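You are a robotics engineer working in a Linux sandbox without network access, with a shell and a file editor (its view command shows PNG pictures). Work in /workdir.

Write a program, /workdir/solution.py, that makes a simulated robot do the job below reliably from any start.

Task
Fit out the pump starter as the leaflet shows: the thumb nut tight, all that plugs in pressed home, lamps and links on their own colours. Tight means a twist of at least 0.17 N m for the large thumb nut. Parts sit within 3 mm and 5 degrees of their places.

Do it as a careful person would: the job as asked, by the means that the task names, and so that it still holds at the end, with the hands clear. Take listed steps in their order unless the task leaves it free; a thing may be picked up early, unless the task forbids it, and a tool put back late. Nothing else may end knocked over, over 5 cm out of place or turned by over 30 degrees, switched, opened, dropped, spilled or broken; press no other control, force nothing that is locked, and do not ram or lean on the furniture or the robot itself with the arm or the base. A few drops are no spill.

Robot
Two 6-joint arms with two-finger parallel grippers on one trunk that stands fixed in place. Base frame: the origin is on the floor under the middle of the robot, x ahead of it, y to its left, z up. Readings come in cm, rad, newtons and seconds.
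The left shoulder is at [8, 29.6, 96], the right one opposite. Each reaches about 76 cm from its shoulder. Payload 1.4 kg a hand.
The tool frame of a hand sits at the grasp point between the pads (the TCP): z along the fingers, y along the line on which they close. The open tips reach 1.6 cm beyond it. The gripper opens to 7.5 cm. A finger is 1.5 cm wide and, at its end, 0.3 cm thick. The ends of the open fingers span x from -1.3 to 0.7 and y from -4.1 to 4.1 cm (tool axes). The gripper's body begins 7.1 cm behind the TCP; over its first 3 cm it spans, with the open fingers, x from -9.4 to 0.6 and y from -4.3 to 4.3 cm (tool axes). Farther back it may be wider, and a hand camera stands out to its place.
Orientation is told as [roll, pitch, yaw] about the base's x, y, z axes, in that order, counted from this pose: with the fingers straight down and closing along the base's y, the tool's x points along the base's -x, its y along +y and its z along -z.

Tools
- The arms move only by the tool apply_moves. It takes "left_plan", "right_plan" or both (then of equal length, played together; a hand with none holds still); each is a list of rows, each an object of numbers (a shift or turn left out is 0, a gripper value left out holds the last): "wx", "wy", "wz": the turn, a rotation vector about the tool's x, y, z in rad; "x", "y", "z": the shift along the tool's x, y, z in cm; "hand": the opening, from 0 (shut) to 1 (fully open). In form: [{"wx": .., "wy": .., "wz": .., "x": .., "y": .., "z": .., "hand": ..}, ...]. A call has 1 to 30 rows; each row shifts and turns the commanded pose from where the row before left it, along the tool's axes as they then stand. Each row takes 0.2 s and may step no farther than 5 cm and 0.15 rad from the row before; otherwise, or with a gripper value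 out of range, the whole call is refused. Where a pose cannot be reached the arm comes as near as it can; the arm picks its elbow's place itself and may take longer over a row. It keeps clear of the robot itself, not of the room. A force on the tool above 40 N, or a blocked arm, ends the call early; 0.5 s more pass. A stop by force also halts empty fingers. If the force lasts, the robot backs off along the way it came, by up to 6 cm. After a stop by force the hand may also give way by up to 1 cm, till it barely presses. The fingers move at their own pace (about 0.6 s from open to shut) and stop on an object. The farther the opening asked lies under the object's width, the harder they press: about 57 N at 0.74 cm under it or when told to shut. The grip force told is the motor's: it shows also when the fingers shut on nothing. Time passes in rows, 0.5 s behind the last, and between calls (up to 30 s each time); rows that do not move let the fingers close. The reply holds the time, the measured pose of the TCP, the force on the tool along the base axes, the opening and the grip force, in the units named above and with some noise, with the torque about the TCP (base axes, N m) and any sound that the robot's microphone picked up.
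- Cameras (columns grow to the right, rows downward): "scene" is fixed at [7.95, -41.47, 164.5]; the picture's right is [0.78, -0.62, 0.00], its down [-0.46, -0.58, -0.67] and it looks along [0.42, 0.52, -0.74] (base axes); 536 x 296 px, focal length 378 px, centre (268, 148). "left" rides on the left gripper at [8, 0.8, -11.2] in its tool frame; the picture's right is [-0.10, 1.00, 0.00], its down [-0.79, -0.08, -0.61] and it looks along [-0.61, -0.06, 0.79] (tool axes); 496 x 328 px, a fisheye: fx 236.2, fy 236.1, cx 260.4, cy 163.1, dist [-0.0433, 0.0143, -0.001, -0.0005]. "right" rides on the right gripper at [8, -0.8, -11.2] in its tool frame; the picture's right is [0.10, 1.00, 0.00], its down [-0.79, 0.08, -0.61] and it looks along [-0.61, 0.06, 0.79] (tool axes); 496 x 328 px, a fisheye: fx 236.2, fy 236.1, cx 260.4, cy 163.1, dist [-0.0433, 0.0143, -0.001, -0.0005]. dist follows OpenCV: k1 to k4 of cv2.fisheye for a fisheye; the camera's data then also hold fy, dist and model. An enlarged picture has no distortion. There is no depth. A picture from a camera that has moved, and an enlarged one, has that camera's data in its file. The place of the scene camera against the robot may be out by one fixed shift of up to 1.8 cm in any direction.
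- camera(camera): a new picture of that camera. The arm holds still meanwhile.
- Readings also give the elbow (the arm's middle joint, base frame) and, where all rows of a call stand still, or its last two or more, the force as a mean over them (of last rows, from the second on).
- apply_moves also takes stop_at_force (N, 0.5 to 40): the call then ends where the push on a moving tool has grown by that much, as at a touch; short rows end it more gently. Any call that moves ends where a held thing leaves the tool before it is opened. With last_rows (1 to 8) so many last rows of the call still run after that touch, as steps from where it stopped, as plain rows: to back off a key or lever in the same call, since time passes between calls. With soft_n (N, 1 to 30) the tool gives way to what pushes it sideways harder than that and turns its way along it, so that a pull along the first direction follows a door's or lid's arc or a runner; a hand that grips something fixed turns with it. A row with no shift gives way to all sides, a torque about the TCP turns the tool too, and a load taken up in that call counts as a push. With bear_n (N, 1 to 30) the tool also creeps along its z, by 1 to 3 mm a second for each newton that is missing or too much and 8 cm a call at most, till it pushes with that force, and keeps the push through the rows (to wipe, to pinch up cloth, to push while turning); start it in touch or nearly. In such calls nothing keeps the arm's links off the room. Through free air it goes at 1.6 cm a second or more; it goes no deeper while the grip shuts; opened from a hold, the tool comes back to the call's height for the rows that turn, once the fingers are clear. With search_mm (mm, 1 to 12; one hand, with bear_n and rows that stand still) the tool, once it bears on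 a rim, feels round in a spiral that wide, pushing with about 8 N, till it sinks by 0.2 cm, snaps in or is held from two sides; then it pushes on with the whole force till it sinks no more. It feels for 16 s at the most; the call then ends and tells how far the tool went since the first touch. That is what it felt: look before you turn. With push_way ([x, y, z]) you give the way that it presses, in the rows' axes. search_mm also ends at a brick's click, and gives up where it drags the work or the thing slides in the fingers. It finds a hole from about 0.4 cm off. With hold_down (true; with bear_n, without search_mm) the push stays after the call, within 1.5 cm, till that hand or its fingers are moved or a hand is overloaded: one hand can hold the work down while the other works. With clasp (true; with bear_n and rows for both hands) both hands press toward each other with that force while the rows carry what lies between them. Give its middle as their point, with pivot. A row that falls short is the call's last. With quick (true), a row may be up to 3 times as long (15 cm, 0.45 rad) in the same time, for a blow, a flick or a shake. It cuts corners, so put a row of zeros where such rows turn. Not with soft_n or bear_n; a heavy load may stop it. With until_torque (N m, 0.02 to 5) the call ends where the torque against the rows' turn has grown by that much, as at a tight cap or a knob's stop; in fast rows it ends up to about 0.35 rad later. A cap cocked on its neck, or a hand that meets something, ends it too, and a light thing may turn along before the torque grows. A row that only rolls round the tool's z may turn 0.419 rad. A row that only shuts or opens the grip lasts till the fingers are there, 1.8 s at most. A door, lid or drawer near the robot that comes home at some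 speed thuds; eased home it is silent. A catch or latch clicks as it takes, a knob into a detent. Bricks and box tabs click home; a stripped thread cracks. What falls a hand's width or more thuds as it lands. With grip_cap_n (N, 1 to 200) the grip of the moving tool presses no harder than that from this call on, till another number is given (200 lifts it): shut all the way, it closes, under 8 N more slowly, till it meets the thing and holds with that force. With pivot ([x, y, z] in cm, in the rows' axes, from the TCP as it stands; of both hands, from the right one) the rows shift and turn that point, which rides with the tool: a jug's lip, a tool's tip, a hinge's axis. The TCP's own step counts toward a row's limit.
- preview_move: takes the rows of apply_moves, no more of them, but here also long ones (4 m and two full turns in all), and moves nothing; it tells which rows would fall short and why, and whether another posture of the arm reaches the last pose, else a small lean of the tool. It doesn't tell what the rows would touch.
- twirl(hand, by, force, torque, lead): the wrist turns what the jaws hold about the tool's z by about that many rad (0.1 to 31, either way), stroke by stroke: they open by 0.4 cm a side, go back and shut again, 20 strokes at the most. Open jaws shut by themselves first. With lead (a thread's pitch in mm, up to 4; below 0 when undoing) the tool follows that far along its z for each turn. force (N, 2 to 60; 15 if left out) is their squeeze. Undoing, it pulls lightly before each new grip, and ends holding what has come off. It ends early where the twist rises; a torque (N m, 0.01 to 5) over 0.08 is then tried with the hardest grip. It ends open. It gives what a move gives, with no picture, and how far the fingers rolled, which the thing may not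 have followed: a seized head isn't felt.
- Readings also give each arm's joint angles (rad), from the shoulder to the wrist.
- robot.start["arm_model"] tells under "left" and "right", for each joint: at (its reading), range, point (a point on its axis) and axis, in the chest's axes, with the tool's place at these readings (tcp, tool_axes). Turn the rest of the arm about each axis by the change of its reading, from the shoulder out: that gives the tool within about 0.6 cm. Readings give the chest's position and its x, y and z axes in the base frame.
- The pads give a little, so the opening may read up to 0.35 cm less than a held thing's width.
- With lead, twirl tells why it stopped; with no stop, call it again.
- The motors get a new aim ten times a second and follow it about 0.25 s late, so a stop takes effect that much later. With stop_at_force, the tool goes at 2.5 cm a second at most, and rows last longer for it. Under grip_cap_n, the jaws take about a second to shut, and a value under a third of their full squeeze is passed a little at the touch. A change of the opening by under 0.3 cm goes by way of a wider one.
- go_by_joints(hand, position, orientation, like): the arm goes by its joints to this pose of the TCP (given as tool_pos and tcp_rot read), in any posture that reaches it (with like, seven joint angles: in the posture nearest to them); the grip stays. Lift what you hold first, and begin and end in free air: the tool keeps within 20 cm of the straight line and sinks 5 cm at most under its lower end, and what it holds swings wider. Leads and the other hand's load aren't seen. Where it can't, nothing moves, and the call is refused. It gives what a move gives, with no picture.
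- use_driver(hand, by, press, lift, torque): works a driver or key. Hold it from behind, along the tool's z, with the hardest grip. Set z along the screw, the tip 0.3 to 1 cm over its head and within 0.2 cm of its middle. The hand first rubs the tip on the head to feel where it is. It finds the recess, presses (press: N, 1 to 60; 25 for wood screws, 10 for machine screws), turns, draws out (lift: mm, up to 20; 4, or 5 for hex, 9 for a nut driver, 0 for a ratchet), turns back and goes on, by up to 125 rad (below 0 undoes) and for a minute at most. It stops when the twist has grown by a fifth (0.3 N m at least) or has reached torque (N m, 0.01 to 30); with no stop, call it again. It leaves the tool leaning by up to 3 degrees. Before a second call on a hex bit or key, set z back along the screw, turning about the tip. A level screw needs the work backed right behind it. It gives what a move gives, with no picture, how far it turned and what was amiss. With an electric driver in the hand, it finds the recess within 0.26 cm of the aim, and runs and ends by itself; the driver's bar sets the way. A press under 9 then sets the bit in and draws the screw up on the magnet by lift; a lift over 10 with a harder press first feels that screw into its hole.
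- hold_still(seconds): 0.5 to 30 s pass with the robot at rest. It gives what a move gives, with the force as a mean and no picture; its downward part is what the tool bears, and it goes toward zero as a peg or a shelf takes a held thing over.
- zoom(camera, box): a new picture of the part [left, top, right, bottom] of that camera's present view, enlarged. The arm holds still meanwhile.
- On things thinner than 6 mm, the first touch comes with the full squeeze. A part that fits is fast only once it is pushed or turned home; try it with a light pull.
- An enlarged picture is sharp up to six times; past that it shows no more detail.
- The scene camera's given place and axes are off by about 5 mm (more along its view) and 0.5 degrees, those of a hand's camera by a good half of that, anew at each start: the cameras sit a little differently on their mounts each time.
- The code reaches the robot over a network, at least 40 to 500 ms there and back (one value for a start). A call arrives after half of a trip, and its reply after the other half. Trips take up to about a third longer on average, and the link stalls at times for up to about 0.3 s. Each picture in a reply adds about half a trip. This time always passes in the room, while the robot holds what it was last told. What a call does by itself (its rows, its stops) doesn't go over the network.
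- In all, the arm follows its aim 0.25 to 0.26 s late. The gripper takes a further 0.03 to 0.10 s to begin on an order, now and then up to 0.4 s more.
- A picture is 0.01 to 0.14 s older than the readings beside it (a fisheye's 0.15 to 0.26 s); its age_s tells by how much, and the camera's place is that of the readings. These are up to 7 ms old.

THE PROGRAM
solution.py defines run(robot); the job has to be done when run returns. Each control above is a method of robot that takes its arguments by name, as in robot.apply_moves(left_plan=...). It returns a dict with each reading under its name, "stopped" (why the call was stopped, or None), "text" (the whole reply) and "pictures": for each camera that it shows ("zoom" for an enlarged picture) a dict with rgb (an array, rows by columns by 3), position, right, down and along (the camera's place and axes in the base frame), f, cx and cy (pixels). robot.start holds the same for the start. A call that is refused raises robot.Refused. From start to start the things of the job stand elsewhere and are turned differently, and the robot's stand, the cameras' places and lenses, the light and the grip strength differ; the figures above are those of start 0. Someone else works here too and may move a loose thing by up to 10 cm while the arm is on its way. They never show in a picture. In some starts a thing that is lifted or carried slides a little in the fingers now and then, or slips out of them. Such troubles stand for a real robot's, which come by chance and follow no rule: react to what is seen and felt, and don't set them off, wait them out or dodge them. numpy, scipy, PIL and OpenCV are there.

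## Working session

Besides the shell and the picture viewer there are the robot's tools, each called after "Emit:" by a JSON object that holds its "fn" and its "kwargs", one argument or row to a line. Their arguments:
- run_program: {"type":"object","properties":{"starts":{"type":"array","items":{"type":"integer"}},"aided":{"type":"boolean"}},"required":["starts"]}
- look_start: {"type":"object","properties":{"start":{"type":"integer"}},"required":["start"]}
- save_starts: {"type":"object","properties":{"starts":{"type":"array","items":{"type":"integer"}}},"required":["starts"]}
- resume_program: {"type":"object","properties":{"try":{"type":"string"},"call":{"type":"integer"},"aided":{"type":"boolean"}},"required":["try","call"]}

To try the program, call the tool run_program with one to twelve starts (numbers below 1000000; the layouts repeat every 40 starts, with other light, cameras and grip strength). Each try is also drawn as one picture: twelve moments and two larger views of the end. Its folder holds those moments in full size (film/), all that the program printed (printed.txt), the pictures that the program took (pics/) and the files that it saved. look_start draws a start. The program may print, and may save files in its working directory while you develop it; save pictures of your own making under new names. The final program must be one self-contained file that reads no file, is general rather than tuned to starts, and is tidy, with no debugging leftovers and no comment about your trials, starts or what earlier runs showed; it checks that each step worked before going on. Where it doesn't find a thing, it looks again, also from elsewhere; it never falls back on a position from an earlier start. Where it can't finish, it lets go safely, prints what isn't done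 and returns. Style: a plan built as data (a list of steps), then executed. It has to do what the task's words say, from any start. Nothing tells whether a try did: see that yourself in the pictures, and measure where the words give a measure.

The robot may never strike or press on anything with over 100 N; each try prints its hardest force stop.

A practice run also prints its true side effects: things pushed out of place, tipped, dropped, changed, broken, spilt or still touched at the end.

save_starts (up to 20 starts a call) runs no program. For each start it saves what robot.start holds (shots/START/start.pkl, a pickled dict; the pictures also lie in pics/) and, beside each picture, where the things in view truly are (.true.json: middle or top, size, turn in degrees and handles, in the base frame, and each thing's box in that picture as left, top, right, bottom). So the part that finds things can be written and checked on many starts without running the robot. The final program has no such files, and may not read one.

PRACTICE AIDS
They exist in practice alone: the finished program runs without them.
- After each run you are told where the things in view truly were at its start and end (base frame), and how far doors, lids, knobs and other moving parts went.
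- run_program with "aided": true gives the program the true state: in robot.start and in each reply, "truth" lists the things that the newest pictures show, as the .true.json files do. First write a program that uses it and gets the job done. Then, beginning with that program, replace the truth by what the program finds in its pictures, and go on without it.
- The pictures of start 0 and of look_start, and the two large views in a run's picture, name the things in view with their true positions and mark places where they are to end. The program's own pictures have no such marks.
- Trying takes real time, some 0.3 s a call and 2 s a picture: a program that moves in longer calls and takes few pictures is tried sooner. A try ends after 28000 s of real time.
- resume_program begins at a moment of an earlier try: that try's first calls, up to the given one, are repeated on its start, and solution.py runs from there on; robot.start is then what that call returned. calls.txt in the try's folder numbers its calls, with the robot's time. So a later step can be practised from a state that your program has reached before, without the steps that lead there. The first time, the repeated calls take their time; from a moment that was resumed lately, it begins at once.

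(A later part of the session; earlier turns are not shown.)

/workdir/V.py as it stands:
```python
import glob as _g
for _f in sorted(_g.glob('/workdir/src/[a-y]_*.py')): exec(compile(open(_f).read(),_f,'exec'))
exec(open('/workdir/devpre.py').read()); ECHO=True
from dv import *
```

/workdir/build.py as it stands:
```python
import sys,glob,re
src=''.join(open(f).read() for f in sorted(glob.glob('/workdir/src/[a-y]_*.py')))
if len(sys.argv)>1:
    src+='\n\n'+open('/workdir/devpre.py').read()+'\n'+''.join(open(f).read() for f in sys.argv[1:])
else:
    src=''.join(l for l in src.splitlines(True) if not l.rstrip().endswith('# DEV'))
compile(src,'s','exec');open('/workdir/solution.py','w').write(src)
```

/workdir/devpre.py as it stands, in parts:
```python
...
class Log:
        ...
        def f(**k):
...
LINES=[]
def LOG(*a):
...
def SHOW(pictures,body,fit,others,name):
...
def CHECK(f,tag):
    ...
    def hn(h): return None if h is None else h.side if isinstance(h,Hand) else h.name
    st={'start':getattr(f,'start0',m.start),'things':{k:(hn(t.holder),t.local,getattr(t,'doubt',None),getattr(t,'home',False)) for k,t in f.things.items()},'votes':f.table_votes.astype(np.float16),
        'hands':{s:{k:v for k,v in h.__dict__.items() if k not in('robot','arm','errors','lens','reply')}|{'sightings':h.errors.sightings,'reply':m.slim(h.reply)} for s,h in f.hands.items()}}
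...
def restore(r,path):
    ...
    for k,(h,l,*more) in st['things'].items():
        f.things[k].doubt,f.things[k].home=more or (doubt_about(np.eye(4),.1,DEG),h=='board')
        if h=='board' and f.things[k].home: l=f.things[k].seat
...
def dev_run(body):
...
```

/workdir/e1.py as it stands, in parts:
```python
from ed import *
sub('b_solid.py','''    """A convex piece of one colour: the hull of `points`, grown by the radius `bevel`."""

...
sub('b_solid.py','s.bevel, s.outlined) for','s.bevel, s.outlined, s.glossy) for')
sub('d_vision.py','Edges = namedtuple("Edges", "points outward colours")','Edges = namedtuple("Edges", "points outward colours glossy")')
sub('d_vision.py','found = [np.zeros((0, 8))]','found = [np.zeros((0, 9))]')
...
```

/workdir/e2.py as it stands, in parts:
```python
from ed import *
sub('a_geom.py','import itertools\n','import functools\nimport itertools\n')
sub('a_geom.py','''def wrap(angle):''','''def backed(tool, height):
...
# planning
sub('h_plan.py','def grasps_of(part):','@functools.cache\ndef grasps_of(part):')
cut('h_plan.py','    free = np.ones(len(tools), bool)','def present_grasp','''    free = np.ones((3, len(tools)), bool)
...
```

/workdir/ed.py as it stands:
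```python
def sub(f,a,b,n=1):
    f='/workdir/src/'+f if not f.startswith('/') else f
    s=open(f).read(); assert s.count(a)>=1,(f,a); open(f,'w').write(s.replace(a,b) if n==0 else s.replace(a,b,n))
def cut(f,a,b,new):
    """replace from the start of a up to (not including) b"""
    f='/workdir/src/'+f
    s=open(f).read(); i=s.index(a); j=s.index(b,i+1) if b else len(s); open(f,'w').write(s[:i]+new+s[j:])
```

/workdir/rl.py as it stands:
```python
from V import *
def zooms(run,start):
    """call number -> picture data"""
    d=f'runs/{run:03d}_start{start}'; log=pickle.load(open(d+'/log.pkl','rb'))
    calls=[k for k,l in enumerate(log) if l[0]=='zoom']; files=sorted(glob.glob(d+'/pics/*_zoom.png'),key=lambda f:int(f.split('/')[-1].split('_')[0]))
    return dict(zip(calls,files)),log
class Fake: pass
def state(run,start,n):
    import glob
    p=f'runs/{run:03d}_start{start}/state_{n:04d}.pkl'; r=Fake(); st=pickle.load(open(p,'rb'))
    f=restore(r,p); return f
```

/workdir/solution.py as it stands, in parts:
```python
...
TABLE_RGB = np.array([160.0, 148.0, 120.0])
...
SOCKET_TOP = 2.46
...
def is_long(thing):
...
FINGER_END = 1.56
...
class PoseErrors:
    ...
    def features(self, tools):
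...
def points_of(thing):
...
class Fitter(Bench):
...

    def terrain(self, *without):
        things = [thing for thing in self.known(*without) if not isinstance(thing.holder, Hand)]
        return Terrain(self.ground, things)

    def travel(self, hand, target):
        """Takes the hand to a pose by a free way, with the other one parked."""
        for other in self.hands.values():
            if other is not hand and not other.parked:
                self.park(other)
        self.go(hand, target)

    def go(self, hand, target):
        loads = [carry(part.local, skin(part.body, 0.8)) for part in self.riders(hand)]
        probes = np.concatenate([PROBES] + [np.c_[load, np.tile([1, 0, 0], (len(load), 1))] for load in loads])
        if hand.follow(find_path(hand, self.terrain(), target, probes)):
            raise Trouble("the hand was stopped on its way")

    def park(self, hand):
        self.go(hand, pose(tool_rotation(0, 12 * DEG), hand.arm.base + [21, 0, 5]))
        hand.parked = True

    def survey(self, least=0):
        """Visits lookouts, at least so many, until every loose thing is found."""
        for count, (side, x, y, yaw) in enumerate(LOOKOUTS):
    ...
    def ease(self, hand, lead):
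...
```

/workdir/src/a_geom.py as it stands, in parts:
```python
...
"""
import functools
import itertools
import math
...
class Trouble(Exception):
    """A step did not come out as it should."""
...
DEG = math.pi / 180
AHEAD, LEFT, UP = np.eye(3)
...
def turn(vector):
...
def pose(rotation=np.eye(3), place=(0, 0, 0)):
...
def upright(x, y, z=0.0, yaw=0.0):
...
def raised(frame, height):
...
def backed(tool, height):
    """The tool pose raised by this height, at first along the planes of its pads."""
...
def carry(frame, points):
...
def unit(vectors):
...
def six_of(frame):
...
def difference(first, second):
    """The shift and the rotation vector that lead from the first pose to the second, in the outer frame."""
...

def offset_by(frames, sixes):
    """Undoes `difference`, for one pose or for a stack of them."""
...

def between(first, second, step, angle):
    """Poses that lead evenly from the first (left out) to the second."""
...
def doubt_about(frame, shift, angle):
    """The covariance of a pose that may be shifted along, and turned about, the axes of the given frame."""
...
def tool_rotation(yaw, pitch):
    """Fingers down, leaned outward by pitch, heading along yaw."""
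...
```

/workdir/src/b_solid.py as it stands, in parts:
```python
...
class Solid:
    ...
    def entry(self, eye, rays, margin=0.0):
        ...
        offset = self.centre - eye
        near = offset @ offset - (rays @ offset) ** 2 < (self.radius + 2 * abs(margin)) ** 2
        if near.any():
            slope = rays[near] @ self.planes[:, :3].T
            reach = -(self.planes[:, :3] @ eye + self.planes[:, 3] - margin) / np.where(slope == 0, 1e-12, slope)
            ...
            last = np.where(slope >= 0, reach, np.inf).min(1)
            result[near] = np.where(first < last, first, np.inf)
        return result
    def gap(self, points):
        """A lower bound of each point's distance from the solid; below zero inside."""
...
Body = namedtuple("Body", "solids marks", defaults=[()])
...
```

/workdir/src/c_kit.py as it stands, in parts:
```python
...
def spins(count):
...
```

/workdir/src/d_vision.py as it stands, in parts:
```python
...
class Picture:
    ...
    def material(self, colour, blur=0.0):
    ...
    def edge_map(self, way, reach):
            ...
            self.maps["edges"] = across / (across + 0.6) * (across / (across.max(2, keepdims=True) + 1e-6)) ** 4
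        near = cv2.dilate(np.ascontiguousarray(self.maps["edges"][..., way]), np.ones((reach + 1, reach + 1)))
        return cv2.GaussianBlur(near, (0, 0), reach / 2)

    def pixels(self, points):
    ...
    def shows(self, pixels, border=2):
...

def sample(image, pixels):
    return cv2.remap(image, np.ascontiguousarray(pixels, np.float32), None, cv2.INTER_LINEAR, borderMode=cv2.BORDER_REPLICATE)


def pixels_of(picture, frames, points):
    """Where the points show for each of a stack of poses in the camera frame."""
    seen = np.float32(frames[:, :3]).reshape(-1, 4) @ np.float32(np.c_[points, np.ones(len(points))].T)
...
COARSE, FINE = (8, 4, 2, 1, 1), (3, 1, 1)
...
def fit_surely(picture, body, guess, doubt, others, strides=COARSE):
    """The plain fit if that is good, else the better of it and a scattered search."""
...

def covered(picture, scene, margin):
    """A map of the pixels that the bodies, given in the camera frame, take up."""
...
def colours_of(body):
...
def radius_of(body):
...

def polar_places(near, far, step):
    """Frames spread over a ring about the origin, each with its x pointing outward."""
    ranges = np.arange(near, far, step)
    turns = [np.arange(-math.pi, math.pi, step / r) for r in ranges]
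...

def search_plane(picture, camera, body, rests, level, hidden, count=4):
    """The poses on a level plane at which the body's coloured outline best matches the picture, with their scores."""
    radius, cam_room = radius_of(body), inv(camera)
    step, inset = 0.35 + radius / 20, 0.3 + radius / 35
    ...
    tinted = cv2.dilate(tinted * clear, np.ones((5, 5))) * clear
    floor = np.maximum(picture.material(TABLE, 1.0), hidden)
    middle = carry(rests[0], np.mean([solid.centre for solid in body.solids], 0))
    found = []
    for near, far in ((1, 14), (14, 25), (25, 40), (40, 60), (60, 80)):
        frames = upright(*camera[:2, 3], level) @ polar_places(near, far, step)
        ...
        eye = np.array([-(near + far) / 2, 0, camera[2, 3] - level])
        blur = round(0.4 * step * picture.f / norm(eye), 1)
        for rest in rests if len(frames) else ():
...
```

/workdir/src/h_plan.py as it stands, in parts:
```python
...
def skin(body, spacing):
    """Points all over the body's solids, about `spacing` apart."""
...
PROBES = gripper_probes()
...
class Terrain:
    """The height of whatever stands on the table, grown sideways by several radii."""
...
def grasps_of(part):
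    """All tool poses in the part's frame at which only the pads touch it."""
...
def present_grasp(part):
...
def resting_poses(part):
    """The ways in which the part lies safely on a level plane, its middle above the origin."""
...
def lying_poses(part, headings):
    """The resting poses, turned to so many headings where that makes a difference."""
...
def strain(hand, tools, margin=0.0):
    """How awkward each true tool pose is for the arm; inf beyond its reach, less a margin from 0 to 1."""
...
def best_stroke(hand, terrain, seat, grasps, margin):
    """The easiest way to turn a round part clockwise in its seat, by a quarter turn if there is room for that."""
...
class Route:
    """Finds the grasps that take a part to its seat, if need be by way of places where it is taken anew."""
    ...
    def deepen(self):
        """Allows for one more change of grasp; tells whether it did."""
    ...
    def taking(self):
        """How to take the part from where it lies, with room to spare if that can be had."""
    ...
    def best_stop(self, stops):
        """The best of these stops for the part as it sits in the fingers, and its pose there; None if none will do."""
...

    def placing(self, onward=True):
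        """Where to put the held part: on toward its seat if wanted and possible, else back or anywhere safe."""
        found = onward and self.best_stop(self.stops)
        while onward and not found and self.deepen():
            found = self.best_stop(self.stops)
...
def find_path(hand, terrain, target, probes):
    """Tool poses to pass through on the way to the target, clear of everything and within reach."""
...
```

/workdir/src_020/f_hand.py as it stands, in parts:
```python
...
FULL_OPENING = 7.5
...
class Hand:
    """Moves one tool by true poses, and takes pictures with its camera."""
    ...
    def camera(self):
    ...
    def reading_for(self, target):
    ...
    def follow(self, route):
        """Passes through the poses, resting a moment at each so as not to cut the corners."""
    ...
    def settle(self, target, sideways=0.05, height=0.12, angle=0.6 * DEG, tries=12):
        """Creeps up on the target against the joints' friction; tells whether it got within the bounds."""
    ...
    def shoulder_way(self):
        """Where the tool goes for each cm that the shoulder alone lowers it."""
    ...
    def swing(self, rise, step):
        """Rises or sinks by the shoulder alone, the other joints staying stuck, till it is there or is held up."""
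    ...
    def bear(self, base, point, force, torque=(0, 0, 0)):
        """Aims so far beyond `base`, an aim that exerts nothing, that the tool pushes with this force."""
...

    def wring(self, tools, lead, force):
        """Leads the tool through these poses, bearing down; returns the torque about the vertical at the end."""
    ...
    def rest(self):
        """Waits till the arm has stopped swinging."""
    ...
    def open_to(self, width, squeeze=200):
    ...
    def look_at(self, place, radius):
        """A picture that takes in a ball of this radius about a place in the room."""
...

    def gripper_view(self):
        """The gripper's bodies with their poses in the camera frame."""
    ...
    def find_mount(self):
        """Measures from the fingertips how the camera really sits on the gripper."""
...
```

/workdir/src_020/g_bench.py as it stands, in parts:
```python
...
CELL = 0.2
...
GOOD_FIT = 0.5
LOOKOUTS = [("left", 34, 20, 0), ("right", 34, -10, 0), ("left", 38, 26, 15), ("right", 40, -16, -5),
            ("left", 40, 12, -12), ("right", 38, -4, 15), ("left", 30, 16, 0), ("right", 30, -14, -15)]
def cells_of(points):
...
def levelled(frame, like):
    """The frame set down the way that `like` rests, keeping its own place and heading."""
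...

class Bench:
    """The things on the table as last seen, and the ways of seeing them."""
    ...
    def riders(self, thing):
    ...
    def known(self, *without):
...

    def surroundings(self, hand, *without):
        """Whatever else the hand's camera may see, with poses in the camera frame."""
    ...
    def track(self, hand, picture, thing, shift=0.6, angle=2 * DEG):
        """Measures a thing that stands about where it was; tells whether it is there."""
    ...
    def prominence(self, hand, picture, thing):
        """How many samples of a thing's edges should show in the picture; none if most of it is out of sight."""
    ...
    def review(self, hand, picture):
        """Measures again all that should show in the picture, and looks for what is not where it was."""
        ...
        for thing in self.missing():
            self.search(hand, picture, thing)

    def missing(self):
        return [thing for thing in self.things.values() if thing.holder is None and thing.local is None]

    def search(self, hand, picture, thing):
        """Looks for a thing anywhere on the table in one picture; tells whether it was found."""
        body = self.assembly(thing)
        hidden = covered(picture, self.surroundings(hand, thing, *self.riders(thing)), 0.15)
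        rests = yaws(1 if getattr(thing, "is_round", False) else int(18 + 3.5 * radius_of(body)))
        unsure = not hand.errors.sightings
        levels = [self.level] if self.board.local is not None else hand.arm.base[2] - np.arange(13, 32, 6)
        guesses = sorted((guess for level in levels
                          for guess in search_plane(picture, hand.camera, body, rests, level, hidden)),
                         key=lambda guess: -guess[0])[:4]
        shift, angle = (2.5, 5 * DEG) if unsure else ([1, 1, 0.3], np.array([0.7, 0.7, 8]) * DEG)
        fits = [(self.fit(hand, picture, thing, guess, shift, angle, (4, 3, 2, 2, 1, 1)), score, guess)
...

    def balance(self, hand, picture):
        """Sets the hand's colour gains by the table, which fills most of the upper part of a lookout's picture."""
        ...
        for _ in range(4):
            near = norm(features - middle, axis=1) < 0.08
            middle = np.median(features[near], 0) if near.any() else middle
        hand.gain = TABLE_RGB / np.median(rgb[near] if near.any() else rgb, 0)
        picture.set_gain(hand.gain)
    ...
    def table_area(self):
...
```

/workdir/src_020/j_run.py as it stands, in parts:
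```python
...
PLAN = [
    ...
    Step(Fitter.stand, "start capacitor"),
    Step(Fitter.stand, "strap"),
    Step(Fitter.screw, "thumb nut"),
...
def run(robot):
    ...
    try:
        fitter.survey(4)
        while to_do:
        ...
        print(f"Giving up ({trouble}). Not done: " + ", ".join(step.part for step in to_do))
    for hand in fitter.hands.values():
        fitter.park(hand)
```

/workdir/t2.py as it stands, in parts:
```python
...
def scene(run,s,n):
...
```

```bash
cd /workdir && cat > e3.py <<'E'
from ed import *
sub('a_geom.py','''def offset_by(''','''def near(first, second, shift, angle):
    change = difference(first, second)
    return norm(change[:3]) < shift and norm(change[3:]) < angle


def offset_by(''')
# vision
sub('d_vision.py','''def covered(''','''def fit_warily(picture, body, guess, doubts, others, strides=COARSE):
    """Fits under ever wider doubts, a wider fit counting only if clearly better; also tells whether one did."""
    best = first = fit_surely(picture, body, guess, doubts[0], others, strides)
    for doubt in doubts[1:]:
        if best.quality < 0.7:
            fit = fit_surely(picture, body, guess, doubt, others)
            if fit.quality > max(best.quality + 0.15, 0.55) and fit.count > max(best.count, 17):
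                best = fit
    return best, best is not first


def covered(''')
sub('d_vision.py','''def search_plane(picture, camera, body, rests, level, hidden, count=4):
    """The poses on a level plane at which the body's coloured outline best matches the picture, with their scores."""
''','''def search_ground(picture, camera, body, rests, heights, hidden, known, count=4):
    """The poses on the ground at which the body's coloured outline best matches the picture, with their scores.

    `heights` gives the ground's height at places.  `hidden` maps the pixels that tell nothing, `known` those
    that show other things.
    """
''')
sub('d_vision.py','floor = np.maximum(picture.material(TABLE, 1.0), hidden)','floor = np.maximum(picture.material(TABLE, 1.0), known)')
cut('d_vision.py','''    for near, far in ((1, 14)''','''        blur = round''','''    for closest, farthest in ((1, 14), (14, 25), (25, 40), (40, 60), (60, 80)):
        frames = upright(*camera[:2, 3]) @ polar_places(closest, farthest, step)
        frames[:, 2, 3] = heights(frames[:, :3, 3])
        eye = np.array([-(closest + farthest) / 2, 0, camera[2, 3] - np.median(frames[:, 2, 3])])
        frames = frames[sample(tinted, pixels_of(picture, cam_room @ frames, [middle * UP]))[:, 0] > 0.4]
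''')
sub('d_vision.py','def polar_places(near, far, step):','def polar_places(closest, farthest, step):')
sub('d_vision.py','np.arange(near, far, step)','np.arange(closest, farthest, step)')
sub('d_vision.py','''        near = cv2.dilate(np.ascontiguousarray(self.maps["edges"][..., way]), np.ones((reach + 1, reach + 1)))
        return cv2.GaussianBlur(near,''','''        grown = cv2.dilate(np.ascontiguousarray(self.maps["edges"][..., way]), np.ones((reach + 1, reach + 1)))
        return cv2.GaussianBlur(grown,''')
sub('d_vision.py','''def sample(image, pixels):
    return cv2.remap(image, np.ascontiguousarray(pixels, np.float32), None, cv2.INTER_LINEAR, borderMode=cv2.BORDER_REPLICATE)
''','''def sample(image, pixels):
    """The image's values at a grid of places; OpenCV takes only so many rows of them at a time."""
    return np.concatenate([cv2.remap(image, np.ascontiguousarray(pixels[first:first + 30000], np.float32), None,
                                     cv2.INTER_LINEAR, borderMode=cv2.BORDER_REPLICATE)
                           for first in range(0, len(pixels), 30000)])
''')
sub('b_solid.py','''        near = offset @ offset''','''        close = offset @ offset''')
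sub('b_solid.py','if near.any():','if close.any():'); sub('b_solid.py','rays[near]','rays[close]'); sub('b_solid.py','result[near]','result[close]')
# bench
sub('g_bench.py','''            near = norm(features - middle, axis=1) < 0.08
            middle = np.median(features[near], 0) if near.any() else middle
        hand.gain = TABLE_RGB / np.median(rgb[near] if near.any() else rgb, 0)''','''            alike = norm(features - middle, axis=1) < 0.08
            middle = np.median(features[alike], 0) if alike.any() else middle
        hand.gain = TABLE_RGB / np.median(rgb[alike] if alike.any() else rgb, 0)''')
sub('g_bench.py','''    def surroundings(''','''    def terrain(self, *without):
        return Terrain(self.ground, [thing for thing in self.known(*without) if not isinstance(thing.holder, Hand)])

    def nearest_base(self, frame):
        """The board, block or rest that is nearest to being under this pose."""
        spot = np.r_[frame[:2, 3], self.level + 0.65]
        return min((thing for thing in self.known() if not isinstance(thing, Part)),
                   key=lambda base: base.body.solids[0].gap(carry(inv(base.pose), spot)))

    def lodge(self, part, frame):
        """Notes that a part lies at this pose: flat on the table, or else on the nearest base."""
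        flat = any(norm(frame[2, 2:] - raised(rest, self.level)[2, 2:]) < 0.05 for rest in resting_poses(part))
        part.holder = None if flat else self.nearest_base(frame)
        part.local = frame if flat else inv(part.holder.pose) @ frame

    def lose(self, part):
        """Notes that a part may now lie anywhere, and any way up."""
        if not isinstance(part.holder, Hand) and part.pose is not None:
            part.last_rest = part.pose
        part.holder = part.local = None
        part.astray, part.set_down = True, spins(part.folds)

    def surroundings(''')
sub('g_bench.py','''            self.search(hand, picture, thing)

    def missing''','''            (self.search_astray if thing.astray else self.search)(hand, picture, thing)

    def missing''')
sub('g_bench.py','''getattr(thing, "is_round", False)''','thing.is_round')
cut('g_bench.py','''        guesses = sorted((guess for level''','''        shift, angle = (2.5''','''        guesses = [guess for level in levels
                   for guess in search_ground(picture, hand.camera, body, rests, lambda _: level, hidden, hidden)]
        guesses = sorted(guesses, key=lambda guess: -guess[0])[:4]
''')
sub('g_bench.py','''    def balance(''','''    def search_astray(self, hand, picture, part):
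        """Looks for a part in any posture, on the table and on top of other things, with a close-up of each guess."""
        others, tops = self.surroundings(hand, part), self.terrain(part).layers[..., 1]
        alike = [(Body([solid for solid in body.solids if solid.colour in colours_of(part.body)]), frame)
                 for body, frame in others]
        found = search_ground(picture, hand.camera, part.body, lying_poses(part, int(12 + 4 * radius_of(part.body))),
                              lambda places: tops[cells_of(places)], covered(picture, alike + hand.gripper_view(), 0.15),
                              covered(picture, others, 0.15), 6)
        guesses = [guess for score, guess in found if score > 0.5 and guess[2, 3] < self.level + 9]
        guesses += [guess for guess in (part.last_rest, self.board.pose @ part.seat) if guess is not None]
        best, close_up, aimed_at = (0.6, None, None), None, np.full(3, np.inf)
        for guess in guesses:
            middle, radius = ball_of(part.body, guess, 2.5)
            if not picture.shows(picture.pixels(carry(inv(hand.camera), middle))):
                continue
            if norm(middle - aimed_at) > 2:
                close_up, aimed_at = hand.look_at(middle, radius), middle
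            fit = self.fit(hand, close_up, part, guess, 0.5, 10 * DEG)
            LOG("astray", part.name, [round(float(s), 2) for s, g in found if g is guess], round(fit.quality, 2), fit.count, guess[:3, 3].round(1), guess[:3, 2].round(1), difference(guess, hand.camera @ fit.pose))  # DEV
            SHOW([close_up], part.body, fit, others, f"astray{len(LINES)}")  # DEV
            if fit.quality > best[0] and fit.count > 17:
                best = fit.quality, hand.camera @ fit.pose, guess
        _, seen, guess = best
        if seen is not None:
            self.lodge(part, levelled(seen, guess) if near(seen, levelled(seen, guess), 0.7, 12 * DEG) else seen)

    def balance(''')
sub('g_bench.py','''class Bench:''','''def points_of(body, frame):
    return carry(frame, np.concatenate([solid.points for solid in body.solids]))


def ball_of(body, frame, margin):
    """The middle of a body at this pose, and a radius that takes it in with a margin."""
    points = points_of(body, frame)
    middle = (points.min(0) + points.max(0)) / 2
    return middle, norm(points - middle, axis=1).max() + margin


class Bench:''')
sub('g_bench.py','''    def search(self, hand, picture, thing):
        """Looks for a thing anywhere on the table in one picture; tells whether it was found."""''','''    def search(self, hand, picture, thing):
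        """Looks for an upright thing anywhere on the table in one picture; tells whether it was found."""''')
sub('f_hand.py','''    def gripper_view(''','''    def look_round(self, thing, margin):
        return self.look_at(*ball_of(thing.body, thing.pose, margin))

    def gripper_view(''')
E
python e3.py && cat > src/i_job.py <<'E'
# ---------------------------------------------------------------- handling the parts

LOOKOUT_HEIGHT, LOOKOUT_PITCH = 12.0, 22 * DEG
GIVE = 0.045
ATTEMPTS = 6
NUT_OPENING, LIGHT_GRIP, MOST_STROKES = 4.2, 20, 45
FREE_TWIST, SAFE_TWIST = 0.1, 0.25
NEAR_MISSES = [(0, 0), (-0.17, 0), (0.17, 0), (0, 0), (-0.1, 0.13), (0.1, -0.13), (-0.32, 0), (0.32, 0),
               (-0.1, -0.13), (0.1, 0.13)]


def top_of(thing):
    return points_of(thing.body, thing.pose)[:, 2].max()


def grip_doubt(part, shift, angle):
    """The covariance of a held part that may have slid by so much between the pads."""
    return doubt_about(inv(part.local), shift * np.array([1, 0.2, 1]), angle * np.array([0.1, 1, 0.1]))


class Fitter(Bench):
    """Takes the parts from where they lie to where they belong."""
    unfound = frozenset()

    def travel(self, hand, target):
        """Takes the hand to a pose by a free way, with the other one parked."""
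        for other in self.hands.values():
            if other is not hand and not other.parked:
                self.park(other)
        self.go(hand, target)

    def go(self, hand, target):
        loads = [carry(part.local, skin(part.body, 0.8)) for part in self.riders(hand)]
        probes = np.concatenate([PROBES] + [np.c_[load, np.tile([1, 0, 0], (len(load), 1))] for load in loads])
        if hand.follow(find_path(hand, self.terrain(), target, probes)):
            raise Trouble("the hand was stopped on its way")

    def park(self, hand):
        self.go(hand, pose(tool_rotation(0, 12 * DEG), hand.arm.base + [21, 0, 5]))
        hand.parked = True

    def survey(self, part=None, least=0):
        """Visits lookouts, at least so many, until this part and whatever has newly gone missing are found."""
        for count, (side, x, y, yaw) in enumerate(LOOKOUTS):
            if count >= least and set(self.missing()) <= self.unfound and (part is None or part.pose is not None):
                return
            hand = self.hands[side]
            self.travel(hand, pose(tool_rotation(yaw * DEG, LOOKOUT_PITCH), (x, y, hand.arm.base[2] + LOOKOUT_HEIGHT)))
            if hand.mount is hand.told_mount:
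                hand.find_mount()
            self.take_stock(hand)
        self.unfound = frozenset(self.missing())
        if self.board.pose is None:
            raise Trouble("the board is nowhere to be seen")
        if part is not None and part.pose is None:
            self.lose(part)
            raise Trouble("it is nowhere to be seen")

    def bare_spots(self, part, terrain):
        """Places on the table before the board that have room for the part, the best first."""
        middle = carry(self.board.pose, (-12, 0, 0))
        grid = np.stack(np.meshgrid(np.arange(-8, 5, 2.0), np.arange(-20, 21, 2.0), [0]), -1).reshape(-1, 3) + middle
        bare = (terrain.layers[..., 0] < self.level + 0.1) & (self.table_area() > 0)
        room = cv2.distanceTransform(bare.astype(np.uint8), cv2.DIST_L2, 3)[cells_of(grid)] * CELL
        spots = []
        for index in np.argsort(0.15 * norm(grid - middle, axis=1) - np.minimum(room, 7)):
            if room[index] > radius_of(part.body) + 1 and all(norm(grid[index] - spot) > 5 for spot in spots):
                spots.append(grid[index])
        return spots[:3]

    def stopovers(self, part, terrain):
        """Poses in which the part may be left for a moment: on bare table, or laid across two empty sockets."""
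        spots = self.bare_spots(part, terrain)[:1 if is_long(part) else 3]
        places = [upright(*spot) @ rest for spot in spots for rest in lying_poses(part, 8)]
        empty = [other.seat[:3, 3] for other in self.things.values()
                 if is_long(part) and isinstance(other, Part) and other.seat[2, 3] == SOCKET_TOP and not other.home]
        return places + [self.board.pose @ upright(*(a + b) / 2, math.atan2(a[0] - b[0], b[1] - a[1]))
                         for a, b in itertools.permutations(empty, 2) if b[1] > a[1] and norm(a - b) < 5.5]

    def route(self, part):
        terrain = self.terrain(part)
        return Route(part, list(self.hands.values()), terrain, self.board.pose @ part.seat, self.stopovers(part, terrain))

    def measure(self, hand, picture, part, shift, angle):
        """Fits a part that lies about where it did; returns the fit's quality and the pose, level as before if that fits."""
        room, others = pose(part.pose[:3, :3].T), self.surroundings(hand, part)
        doubts = [doubt_about(room, shift, angle), doubt_about(room, 0.6, 12 * DEG)]
        fit, upset = fit_warily(picture, part.body, inv(hand.camera) @ part.pose, doubts, others)
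        LOG("measure", part.name, round(fit.quality, 2), fit.count, upset, difference(part.pose, hand.camera @ fit.pose))  # DEV
        SHOW([picture], part.body, fit, others, part.name)  # DEV
        seen = hand.camera @ fit.pose
        return fit.quality, seen if upset else levelled(seen, raised(part.pose, seen[2, 3] - part.pose[2, 3])), upset

    def locate(self, hand, picture, part):
        """Measures a part that rests on another thing; tells whether it is there, or gives None if it may be hidden."""
        if not self.prominence(hand, picture, part):
            return None
        quality, seen, upset = self.measure(hand, picture, part, [0.3, 0.3, 0.1], np.array([1, 1, 5]) * DEG)
        if quality > GOOD_FIT:
            part.local = inv(part.holder.pose) @ (seen if upset else levelled(seen, part.pose))
        return bool(quality > GOOD_FIT)

    def pinpoint(self, hand, part):
        """Measures the part from close above, together with what it lies on."""
        picture = hand.look_round(part, 4.0)
        found = self.track(hand, picture, part.holder or part)
        located = self.locate(hand, picture, part) if part.holder else None
        if not (found if located is None else located):
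            raise Trouble("it is not where it was")

    def holds(self, part):
        return abs(part.holder.width - part.held_width) < 0.5

    def feel_grip(self, part):
        if not self.holds(part):
            raise Trouble("it has slipped from its hold")

    def inspect_grip(self, part, picture=None):
        """Measures how the part sits between the fingers, closely if need be; tells by how much it has slid."""
        self.feel_grip(part)
        hand, before = part.holder, part.local
        guess, others = inv(hand.mount) @ before, self.surroundings(hand, part)
        doubts = [part.doubt + grip_doubt(part, shift, angle * DEG) for shift, angle in ((0.02, 0.3), (0.25, 6), (0.6, 20))]
        fit = picture and fit_surely(picture, part.body, guess, doubts[0], others, FINE)
        if not fit or fit.quality < 0.65:
            picture = hand.look_round(part, 0.8)
            fit, _ = fit_warily(picture, part.body, guess, doubts, others, FINE)
        LOG("grip", part.name, round(fit.quality, 2), fit.count, difference(before, hand.mount @ fit.pose))  # DEV
        SHOW([picture], part.body, fit, others, "grip")  # DEV
        if fit.quality > 0.35:
            part.local, part.doubt = hand.mount @ fit.pose, fit.doubt
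        change = difference(before, part.local)
        return norm(change[:3]) + 2 * norm(change[3:])

    def sight(self, part, closely=False):
        """Measures the held part against what lies under it; tells by how much it has slid in the fingers."""
        self.feel_grip(part)
        hand, base = part.holder, self.nearest_base(part.pose)
        picture = hand.look_round(part, 5.5)
        if not self.track(hand, picture, base):
            self.track(hand, hand.look_round(base, 0), base, 1.5)
        return self.inspect_grip(part, None if closely else picture)

    def viewpoint(self, hand, part, tool):
        """A pose over the tool's from which to look at the part, drawn back as far as reach demands."""
        above = raised(tool, top_of(part) + 5.5 - tool[2, 3])
        for pull in np.arange(0, 8, 0.5):
            drawn = upright(*(pull * unit(hand.arm.base[:2] - tool[:2, 3]))) @ above
            if strain(hand, drawn[None], 1)[0] < 1.2:
                return drawn
        return above

    def approach(self, part):
        """Brings a hand over the part, planning anew until the plan agrees with what the hand sees there."""
        route = move = planned = None
        for count in range(6):
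            self.survey(part)
            if count < 2 or not near(part.pose, planned, 1.0, 8 * DEG):
                route, planned = self.route(part), part.pose
                move = route.taking()
                LOG("taking", part.name, move.cost, move.hand.side, len(route.stops), route.margin, six_of(part.pose @ move.stance))  # DEV
            hand, view = move.hand, self.viewpoint(move.hand, part, part.pose @ move.stance)
            if count and near(hand.pose, view, 3.5, 25 * DEG):
                return route, move
            self.travel(hand, view)
            hand.open_to(FULL_OPENING)
            picture = hand.look_round(part, 11.0)
            self.review(hand, picture)
            if part.holder and part.pose is not None and self.locate(hand, picture, part) is False:
                self.lose(part)
                self.search_astray(hand, picture, part)
        raise Trouble("it does not stay in one place")

    def take(self, part, move):
        hand = move.hand

        def stance(height):
            return backed(part.pose @ move.stance, height)

        hand.open_to(min(move.opening + 0.4, FULL_OPENING))
        hover = max(top_of(part) + 2.2 - stance(0)[2, 3], 1.2)
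        hand.settle(stance(hover), 0.3, 0.7, 2 * DEG)
        self.pinpoint(hand, part)
        hand.settle(stance(hover), 0.25, 0.7, 2 * DEG)
        hand.move(stance(0.9), 0.7)
        hand.settle(stance(0.5), 0.25, 0.5, 2 * DEG)
        self.pinpoint(hand, part)
        hand.settle(stance(0), 0.1, 0.1, 1 * DEG)
        LOG("settled", difference(stance(0), hand.pose))  # DEV
        if not near(hand.pose, stance(0), 0.45, 5 * DEG):
            raise Trouble("the fingers do not get round it")
        start = hand.pose
        hand.open_to(0)
        LOG("closed", hand.width, move.width, hand.reply[hand.side + "_grip_force"], difference(start, hand.pose))  # DEV
        if abs(hand.width - move.width + 0.1) > 0.5:
            raise Trouble("the fingers did not close on it")
        part.last_rest, part.held_width = part.pose, hand.width
        part.holder, part.local = hand, inv(start) @ part.last_rest @ move.swivel
        loose = 3 if is_long(part) or part.astray else 1
        part.doubt = doubt_about(inv(part.local), 0.08 * loose, 0.7 * DEG * loose)
        hand.swing(0.15, 0.01)
        hand.move(raised(start, 3.0), 0.4)
        LOG("lifted", difference(start, hand.pose))  # DEV
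        self.inspect_grip(part)

    def bring(self, part, route):
        """Carries the held part to just above its next stop; returns that stop and the part's pose there."""
        for _ in range(3):
            stop, place = route.placing()
            self.travel(part.holder, raised(place, stop.lift + 2) @ inv(part.local))
            if self.sight(part) < 0.3:
                break
        return stop, place

    def lower(self, part, place, height):
        """Lines the part up over its place and lowers it to this height; returns the aim's lead in free air."""
        hand = part.holder

        def entry(above):
            return upright(*(-above * hand.shoulder_way())) @ raised(place, height) @ inv(part.local)

        hand.settle(entry(0.6), 0.15, 0.25, 1.5 * DEG)
        self.sight(part, True)
        hand.settle(entry(0.3), 0.07, 0.15, 0.8 * DEG)
        LOG("lined up", difference(place, part.pose))  # DEV
        lead = difference(hand.read, hand.aim)
        hand.swing(place[2, 3] + height - 0.12 - part.pose[2, 3], 0.007)
        LOG("lowered", difference(place, part.pose))  # DEV
        return lead

    def press(self, part, place, lead, force):
        """Presses the part down along the line to its place; returns how far aside and how high it still is."""
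        self.feel_grip(part)
        hand = part.holder
        base = offset_by(hand.reading_for(raised(place, part.pose[2, 3] - place[2, 3]) @ inv(part.local)), lead)
        hand.bear(base, (hand.read @ part.local)[:3, 3], -force * UP)
        LOG("press", force, difference(place, part.pose), hand.force, hand.reply[hand.side + "_torque"])  # DEV
        error = difference(place, part.pose)
        return norm(error[:2]), error[2]

    def release(self, part, frame):
        """Lets go of the part, which then lies at this pose, and lifts the hand clear of it."""
        hand = part.holder
        hand.open_to(hand.width + 1.2)
        self.lodge(part, frame)
        start = hand.pose
        hand.swing(0.15, 0.01)
        hand.move(backed(start, 1.3), 0.6)
        hand.move(backed(start, max(top_of(part) + 3.5 - start[2, 3], 2.0)), 0.6)

    def lay(self, part, place):
        """Leaves the part at a stopover."""
        lead = self.lower(part, place, 0.05)
        self.press(part, place, lead, 2)
        part.holder.ease(lead)
        self.release(part, levelled(part.pose, place))

    def insert(self, part, place, forces, deep_enough):
        """Sets the held part into its seat, pressing ever harder while it finds its way; returns the aim's lead.

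        After a miss it tries beside the place, mostly along the line of sight, where the camera judges worst.
        """
        hand = part.holder
        sight = unit((hand.camera - place)[:3, 3] * [1, 1, 0])
        for along, across in NEAR_MISSES:
            aim = pose(place=along * sight + across * np.cross(UP, sight)) @ place
            lead = self.lower(part, aim, part.travel - 0.05)
            for force in forces:
                aside, height = self.press(part, aim, lead, force)
                blocked = height > part.travel - 0.35 and (aside > 0.45 or force > 7 and height > part.travel - 0.15)
                if blocked or aside > 0.9 or height + GIVE * force < deep_enough - 0.35 or "snap" in hand.reply["text"]:
                    break
            hand.ease(lead)
            self.sight(part)
            error = difference(place, part.pose)
            LOG("at", error)  # DEV
            if error[2] < deep_enough and norm(error[:2]) < 0.9:
                return lead
            part.doubt = part.doubt + grip_doubt(part, 0.1, 2 * DEG)
            hand.swing(0.2, 0.01)
            hand.move(raised(hand.pose, max(part.travel + 0.6 - error[2], 0.2)), 0.4)
        raise Trouble("it does not go into its place")

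    def deliver(self, part):
        """Takes the part, by way of stopovers if need be, to just above its seat; returns its pose in the seat."""
        for _ in range(6):
            if isinstance(part.holder, Hand):
                route = self.route(part)
            else:
                route, move = self.approach(part)
                self.take(part, move)
                CHECK(self, "held")  # DEV
            stop, place = self.bring(part, route)
            if stop is route.stops[0]:
                return place
            self.lay(part, place)
            CHECK(self, "laid")  # DEV
        raise Trouble("no grasp leads to its place")

    def is_over_seat(self, part, height):
        """Tells whether the part lies on the board in line with its seat, and no higher above it than this."""
        if part.holder is not self.board:
            return False
        error = inv(part.seat) @ part.local
        turned = abs(math.remainder(math.atan2(error[1, 0], error[0, 0]), 2 * math.pi / part.folds))
        return norm(error[:2, 3]) < 0.25 and error[2, 3] < height and max(turned, norm(error[:2, 2])) < 7 * DEG

    def confirm(self, hand, part, height):
        """Measures the part in its seat, from a second place if in doubt; raises Trouble if it is not seated."""
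        expected = part.local
        for last in (False, True):
            part.local = expected
            picture = hand.look_round(part, 4.0)
            self.track(hand, picture, self.board)
            quality, seen, _ = self.measure(hand, picture, part, [0.1, 0.1, 0.3], 2 * DEG)
            part.local = inv(self.board.pose) @ seen
            LOG("confirm", part.name, quality, six_of(inv(part.seat) @ part.local))  # DEV
            if quality > 0.4 and self.is_over_seat(part, height):
                return
            if not last:
                hand.move(raised(hand.pose, 3.0), 0.6)
        if quality <= 0.4:
            self.lose(part)
        raise Trouble("it does not sit in its place")

    def set_in(self, part, forces, deep_enough):
        self.survey(part)
        if not self.is_over_seat(part, 0.25):
            self.insert(part, self.deliver(part), forces, deep_enough)
            hand = part.holder
            self.release(part, self.board.pose @ part.seat)
            self.confirm(hand, part, 0.25)
        part.local, part.home = part.seat, True

    def stand(self, part):
        """Sets a capacitor down in its cup."""
        self.set_in(part, (1.5, 3, 5, 7.5, 10), 0.5)

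    def cover(self, part):
        """Lays the strap over the studs."""
        self.set_in(part, (1.5, 3, 5, 7.5), 0.8)

    def plug(self, part):
        """Presses a part into its socket till it snaps home."""
        self.set_in(part, (2, 4, 8, 12, 16, 20, 25, 30), 0.3)

    def start_thread(self, nut):
        """Sets the nut on its stud and gives it its first turn."""
        self.deliver(nut)
        hand, seat = nut.holder, self.board.pose @ nut.seat
        stroke = best_stroke(hand, self.terrain(nut), seat, present_grasp(nut), 0)
        LOG("first stroke", stroke.cost, len(stroke.places))  # DEV
        self.travel(hand, raised(stroke.places[0], nut.travel + 1.5) @ inv(nut.local))
        self.sight(nut)
        lead = self.insert(nut, stroke.places[0], (1.5, 3, 5), nut.travel - 0.17)
        height = difference(seat, nut.pose)[2]
        hand.wring([raised(place, height) @ inv(nut.local) for place in stroke.places], lead, 4)
        hand.ease(lead)
        self.release(nut, raised(seat, height))

    def gauge(self, hand, nut):
        """Measures how high the nut stands on its stud."""
        self.confirm(hand, nut, nut.travel + 0.2)
        height = nut.local[2, 3] - nut.seat[2, 3]
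        nut.local = raised(nut.seat, height)
        return height

    def screw(self, nut):
        """Runs the nut down its thread stroke by stroke, till the twist shows that it is tight."""
        self.survey(nut)
        if not self.is_over_seat(nut, nut.travel + 0.2):
            self.start_thread(nut)
            CHECK(self, "threaded")  # DEV
        seat, terrain = self.board.pose @ nut.seat, self.terrain(nut)
        _, hand, grasp, places = min((best_stroke(hand, terrain, seat, grasps_of(nut), 1) for hand in self.hands.values()),
                                     key=lambda stroke: stroke.cost)
        LOG("strokes", hand.side, len(places), six_of(grasp))  # DEV

        def tools(rise=0.0):
            return raised(places, nut.local[2, 3] - nut.seat[2, 3] + rise) @ grasp

        hand.open_to(NUT_OPENING)
        self.travel(hand, tools(2.0)[0])
        heights, twists = [], []
        for count in range(MOST_STROKES):
            if count % 3 == 0:
                hand.settle(tools()[0], 0.25, 0.3, 2 * DEG)
                heights.append(self.gauge(hand, nut))
            hand.settle(tools()[0], 0.15, 0.2, 2 * DEG)
            lead = difference(hand.read, hand.aim)
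            hand.open_to(0, 200 if count > 5 else LIGHT_GRIP)
            if abs(hand.width - nut.pinches[0].width) > 0.4:
                raise Trouble("the fingers did not close on it")
            not_caught = len(heights) > 3 and heights[-1] > max(heights[0] - 0.08, 0.4)
            twists += [hand.wring(third, lead, 4 if not_caught else 0) for third in np.split(tools()[1:], 3)]
            LOG("stroke", count, hand.width, hand.reply[hand.side + "_grip_force"], twists[-3:])  # DEV
            hand.open_to(NUT_OPENING)
            if min(twists[-2:]) - min(np.median(twists), FREE_TWIST) > SAFE_TWIST:
                hand.ease(lead)
                hand.move(raised(hand.pose, 3.0), 0.6)
                if self.gauge(hand, nut) > 0.2:
                    raise Trouble("it sticks on its thread")
                nut.home = True
                return
            hand.follow([tools(0.7)[-1], tools(0.8)[len(places) // 2], tools(0.6)[0]])
        raise Trouble("it does not get tight")

    def shed(self, part):
        """Lets go of the held part just above bare table, however it sits in the fingers."""
        hand, points = part.holder, points_of(part.body, part.local)
        tools = []
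        for rotation in (hand.pose[:3, :3], tool_rotation(0, 15 * DEG)):
            depth = -(points @ rotation[2]).min() if self.holds(part) else norm(points, axis=1).max()
            tools += [pose(rotation, spot + (max(depth, FINGER_END) + 0.4) * UP)
                      for spot in self.bare_spots(part, self.terrain(part))]
        if not tools:
            raise Trouble("the table has no room for it")
        tool = tools[np.argmin(strain(hand, np.array(tools)))]
        self.travel(hand, raised(tool, 2.0))
        hand.settle(tool, 0.5, 0.3, 5 * DEG)
        hand.open_to(FULL_OPENING)
        self.lose(part)

    def recover(self, part, keep=True):
        """After a mishap: frees and lifts the hand at work, and looks from there for what has got away."""
        for hand in self.hands.values():
            if hand.parked or hand.pose[2, 3] > hand.arm.base[2] + 6 and part.holder is not hand:
                continue
            hand.rest()
            if part.holder is hand and hand.width < 0.25:
                self.lose(part)
            if part.holder is not hand:
                hand.open_to(hand.width + 1.5)
            hand.move(raised(hand.pose, 4.0), 0.6)
            if part.holder is hand and not (keep and self.holds(part)):
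                self.shed(part)
                hand.move(raised(hand.pose, 8.0))
            if keep and part.pose is None:
                hand.open_to(FULL_OPENING)
                self.review(hand, hand.look_at(np.r_[hand.pose[:2, 3], self.level], 14.0))

    def carry_out(self, step):
        """Does one step of the plan, with a few fresh starts if need be."""
        part = self.things[step.part]
        for attempt in range(ATTEMPTS):
            try:
                if attempt:
                    self.recover(part)
                return step.action(self, part)
            except Trouble as trouble:
                print(f"{part.name}: {trouble}")
                LOG("TROUBLE", part.name, trouble)  # DEV
                CHECK(self, "trouble")  # DEV
        self.recover(part, keep=False)
        raise Trouble(f"the {part.name} could not be fitted")


E
cat > e4.py <<'E'
from ed import *
sub('f_hand.py','''    def wring(''','''    def ease(self, lead):
        """Stops pushing where the tool now is."""
        self.bear(offset_by(self.read, lead), self.read[:3, 3], 0 * UP)

    def wring(''')
sub('j_run.py','Step(Fitter.stand, "strap")','Step(Fitter.cover, "strap")')
sub('j_run.py','fitter.survey(4)','fitter.survey(least=4)')
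cut('j_run.py','''    for hand in fitter.hands.values():''',None,'''    for hand in fitter.hands.values():
        with contextlib.suppress(Trouble, robot.Refused):
            fitter.park(hand)
''')
sub('a_geom.py','import functools\n','import contextlib\nimport functools\n')
sub('h_plan.py','''    def placing(self, onward=True):
        """Where to put the held part: on toward its seat if wanted and possible, else back or anywhere safe."""
        found = onward and self.best_stop(self.stops)
        while onward and not found and self.deepen():''','''    def placing(self):
        """Where to put the held part: on toward its seat if possible, else back or anywhere safe."""
        found = self.best_stop(self.stops)
        while not found and self.deepen():''')
sub('/workdir/devpre.py',"getattr(t,'home',False)) for k,t in f.things.items()},'votes'","getattr(t,'home',False),{a:getattr(t,a,None) for a in('astray','held_width','last_rest')}) for k,t in f.things.items()},'votes'")
sub('/workdir/devpre.py',"f.things[k].doubt,f.things[k].home=more or (doubt_about(np.eye(4),.1,DEG),h=='board')","f.things[k].doubt,f.things[k].home=more[:2]; f.things[k].__dict__.update(*more[2:])\n        if f.things[k].astray: f.things[k].set_down=spins(f.things[k].folds)")
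E
python e4.py && python build.py x0.py && python -m pyflakes solution.py 2>&1 | head; grep -n "search_plane\|points_of(\|ball_of(" src/*.py | cut -c1-140
```

```text
python3.13: No module named pyflakes
src/f_hand.py:148:        return self.look_at(*ball_of(thing.body, thing.pose, margin))
src/g_bench.py:33:def points_of(body, frame):
src/g_bench.py:37:def ball_of(body, frame, margin):
src/g_bench.py:39:    points = points_of(body, frame)
src/g_bench.py:189:            middle, radius = ball_of(part.body, guess, 2.5)
src/i_job.py:13:    return points_of(thing.body, thing.pose)[:, 2].max()
src/i_job.py:410:        hand, points = part.holder, points_of(part.body, part.local)
```

```bash
cd /workdir && for s in 41 43 45 46 48; do ./L 20 $s 'lifted' ; done | awk '{print $5}' | sort -n | head -5 | tr '\n' ' '; cat > t6.py <<'E'
from t2 import *
import V,sys; V.ECHO=False
rows={}
for s,n,l in list(cases(20,(40,41,42,43,45,46,48),'(confirm|gauge)')):
    try: f,h,pc=scene(20,s,n)
    except Exception as e: continue
    name='thumb nut' if 'gauge' in l else re.search(r'confirm ([a-z ]+) ',l)[1]; p=f.things[name]
    out=[]
    for xy,a in((.1,2),(.05,1)):
        q,seen,up=f.measure(h,pc,p,[xy,xy,.3],a*DEG); e=difference(p.pose,seen); out+=[q,norm(e[:2]),e[2],up]
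    rows.setdefault(name.split()[-1] if 'cap' not in name else name,[]).append(out)
    if out[4]<.55 or abs(out[6])>.15 or out[7]: print(s,n,name,np.round(out,2))
for k,r in rows.items():
    r=np.array(r); print(k,len(r),'minq',r[:,[0,4]].min(0).round(2),'max xy',r[:,[1,5]].max(0).round(2),'z',r[:,[2,6]].min(0).round(2),r[:,[2,6]].max(0).round(2))
E
OMP_NUM_THREADS=1 python t6.py
```

```text
1.663 1.959 1.979 2.012 2.046 41 511 start capacitor [0.79 0.05 0.39 0.   0.62 0.03 0.44 0.  ]
43 657 first fuse carrier [ 0.89  0.16 -0.09  1.    0.89  0.16 -0.09  1.  ]
45 149 start capacitor [0.83 0.18 0.78 1.   0.83 0.18 0.78 1.  ]
45 332 strap [ 0.87  0.35  0.04  0.    0.88  0.35 -0.09  1.  ]
46 660 first fuse carrier [ 0.95  0.01 -0.03  0.    0.95  0.01 -0.04  1.  ]
run capacitor 7 minq [0.77 0.75] max xy [0.04 0.01] z [0.04 0.02] [0.07 0.07]
start capacitor 7 minq [0.71 0.62] max xy [0.18 0.18] z [0.01 0.02] [0.78 0.78]
strap 5 minq [0.78 0.78] max xy [0.35 0.35] z [ 0.02 -0.09] [0.08 0.06]
nut 46 minq [0.88 0.87] max xy [0.04 0.03] z [-0.02 -0.02] [0.01 0.01]
carrier 10 minq [0.69 0.72] max xy [0.16 0.16] z [-0.09 -0.09] [0.08 0.07]
relay 10 minq [0.8  0.82] max xy [0.04 0.02] z [-0.04 -0.04] [0.07 0.04]
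lamp 15 minq [0.91 0.9 ] max xy [0.04 0.02] z [-0.04 -0.05] [0.08 0.09]
link 15 minq [0.77 0.74] max xy [0.06 0.04] z [-0.05 -0.04] [0.14 0.14]
```

```bash
cd /workdir && cat > e5.py <<'E'
from ed import *
sub('i_job.py','norm(error[:2, 3]) < 0.25 and','norm(error[:2, 3]) < 0.3 and')
sub('i_job.py','''        LOG("lifted", difference(start, hand.pose))  # DEV
''','''        LOG("lifted", difference(start, hand.pose))  # DEV
        if hand.pose[2, 3] < start[2, 3] + 0.5 and self.holds(part):
            hand.move(start)
            self.release(part, part.last_rest)
            raise Trouble("it does not come away")
''')
E
python e5.py; cat > x1.py <<'E'
def body(r):
    seed=int(abs(r.start['left_tool_pos'][0]*1000+r.start['right_tool_pos'][1]*77))
    rng=np.random.default_rng(seed); f=Fitter(r); f.survey(least=4)
    follow=Hand.follow; armed=[False]
    def slipping(hand,route):
        if armed[0] and f.riders(hand):
            armed[0]=False
            tools=[t for pair in zip([hand.pose,*route],route) for t in between(*pair,1.0,0.12)]
            k=int(rng.uniform(0,1)*len(tools)); follow(hand,[t for t in tools[:k+1][::3]]+[tools[k]])
            LOG('DROP',f.riders(hand)[0].name,f.riders(hand)[0].pose[:3,3].round(1))
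            hand.open_to(hand.width+1.5); hand.rest(); hand.open_to(0); return 'slipped'
        return follow(hand,route)
    Hand.follow=slipping
    groups=[[0,1],[4,5],[6,7],[8,9,10],[11,12,13]]
    for g in rng.permutation(5)[:4]:
        step=PLAN[rng.choice(groups[g])]; armed[0]=True
        try: f.carry_out(step); print(step.part,'ok')
        except Trouble as t: print(step.part,'FAILED'); f.things[step.part].holder=f.things[step.part].local=None; f.things.pop(step.part)
        CHECK(f,'done')
    for h in f.hands.values(): f.park(h)
run=dev_run(body)
E
python build.py x1.py; (OMP_NUM_THREADS=1 python t_plan5.py 0 2 0,1,2,3 > o1.txt & OMP_NUM_THREADS=1 python t_plan5.py 1 2 0,1,2,3 > o2.txt; wait); sort -n o1.txt o2.txt | cut -c1-200 | paste - - | tail -30
```

```text
 0  4.3l+ 3.1l 11.4r+ 5.0r+ 5s	 1  7.9l+ 1.5l 11.4r+ 3.9r+ 5s
 2  3.8l  1.5l 10.3r+ 2.9l  3s	 3  3.8l  2.3l 12.8r+ 3.9r+ 4s
 4  3.8l  1.5l 11.0r+ 4.5r+ 5s	 5  4.2l+ 1.5l 12.3r+ 3.6r+ 5s
 6  3.8l  1.8l 10.0r+ 4.9r+ 4s	 7  3.8l  1.5l 15.4r+ 6.1r+ 5s
 8  3.7l  2.1l 14.0r+ 3.8r+ 6s	 9  4.6l+ 1.5l  9.4r+ 2.4l  3s
10  4.3l+ 1.9l 11.5r+ 2.9l  4s	11  3.8l  2.8l 13.2r+ 3.9l  3s
12  3.8l  1.5l 11.1r+ 4.5r+ 4s	13  4.0l  1.5l  9.8r+ 3.2l  2s
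14  4.3l+ 1.5l 14.2r+ 5.6r+ 7s	15  4.3l+ 1.5l 12.5r+ 2.2l  3s
16  4.1l+ 1.5l 13.6r+ 6.1r+ 7s	17  3.7l  1.5l 15.7r+ 4.4r+ 5s
18  4.3l+ 2.0l  9.9r+ 2.6l  4s	19  3.7l  1.5l 10.6r+ 2.7l  3s
20  3.9l  1.5l 17.0r+ 4.2r+ 5s	21  3.8l  1.5l 13.5r+ 4.5r+ 5s
22  3.8l  2.1l 12.8r+ 4.5l+ 5s	23  4.1l+ 1.9l 14.6r+ 4.6r+ 7s
24  3.8l  1.7l 14.9r+ 5.3r+ 4s	25  4.1l+ 2.3l 11.5r+ 8.8r+ 7s
26  3.8l  1.5l 10.8r+ 2.1l  3s	27  3.8l  1.6l 12.4r+ 3.7r+ 7s
28  3.8l  2.9l 12.4r+ 4.4r+ 4s	29  4.2l+ 2.6l 12.7r+13.1r+ 5s
30  4.1l+ 1.6l 13.7r+ 3.9l  3s	31  4.2l+ 1.9l 13.6r+ 4.2r+ 5s
32  4.8l+ 1.5l 12.6r+ 2.9l  3s	33  3.8l  2.2l 11.0r+ 5.5r+ 3s
34  4.1l+ 1.7l 15.8r+ 4.6r+ 4s	35  3.8l  1.5l 11.2r+ 4.1r+ 4s
36  3.8l  1.8l 13.0r+ 4.0r+ 5s	38  3.8l  1.5l 12.9r+ 5.1r+ 5sTraceback (most recent call last):
  File "/workdir/t_plan5.py", line 13, in <module>
    p=b.things[n]; r=b.route(p); m=r.taking()
                                   ~~~~~~~~^^
  File "/workdir/src/h_plan.py", line 220, in taking
    return self.taking()
           ~~~~~~~~~~~^^
  File "/workdir/src/h_plan.py", line 218, in taking
    raise Trouble("no grasp leads to its place")
V.Trouble: no grasp leads to its place
```

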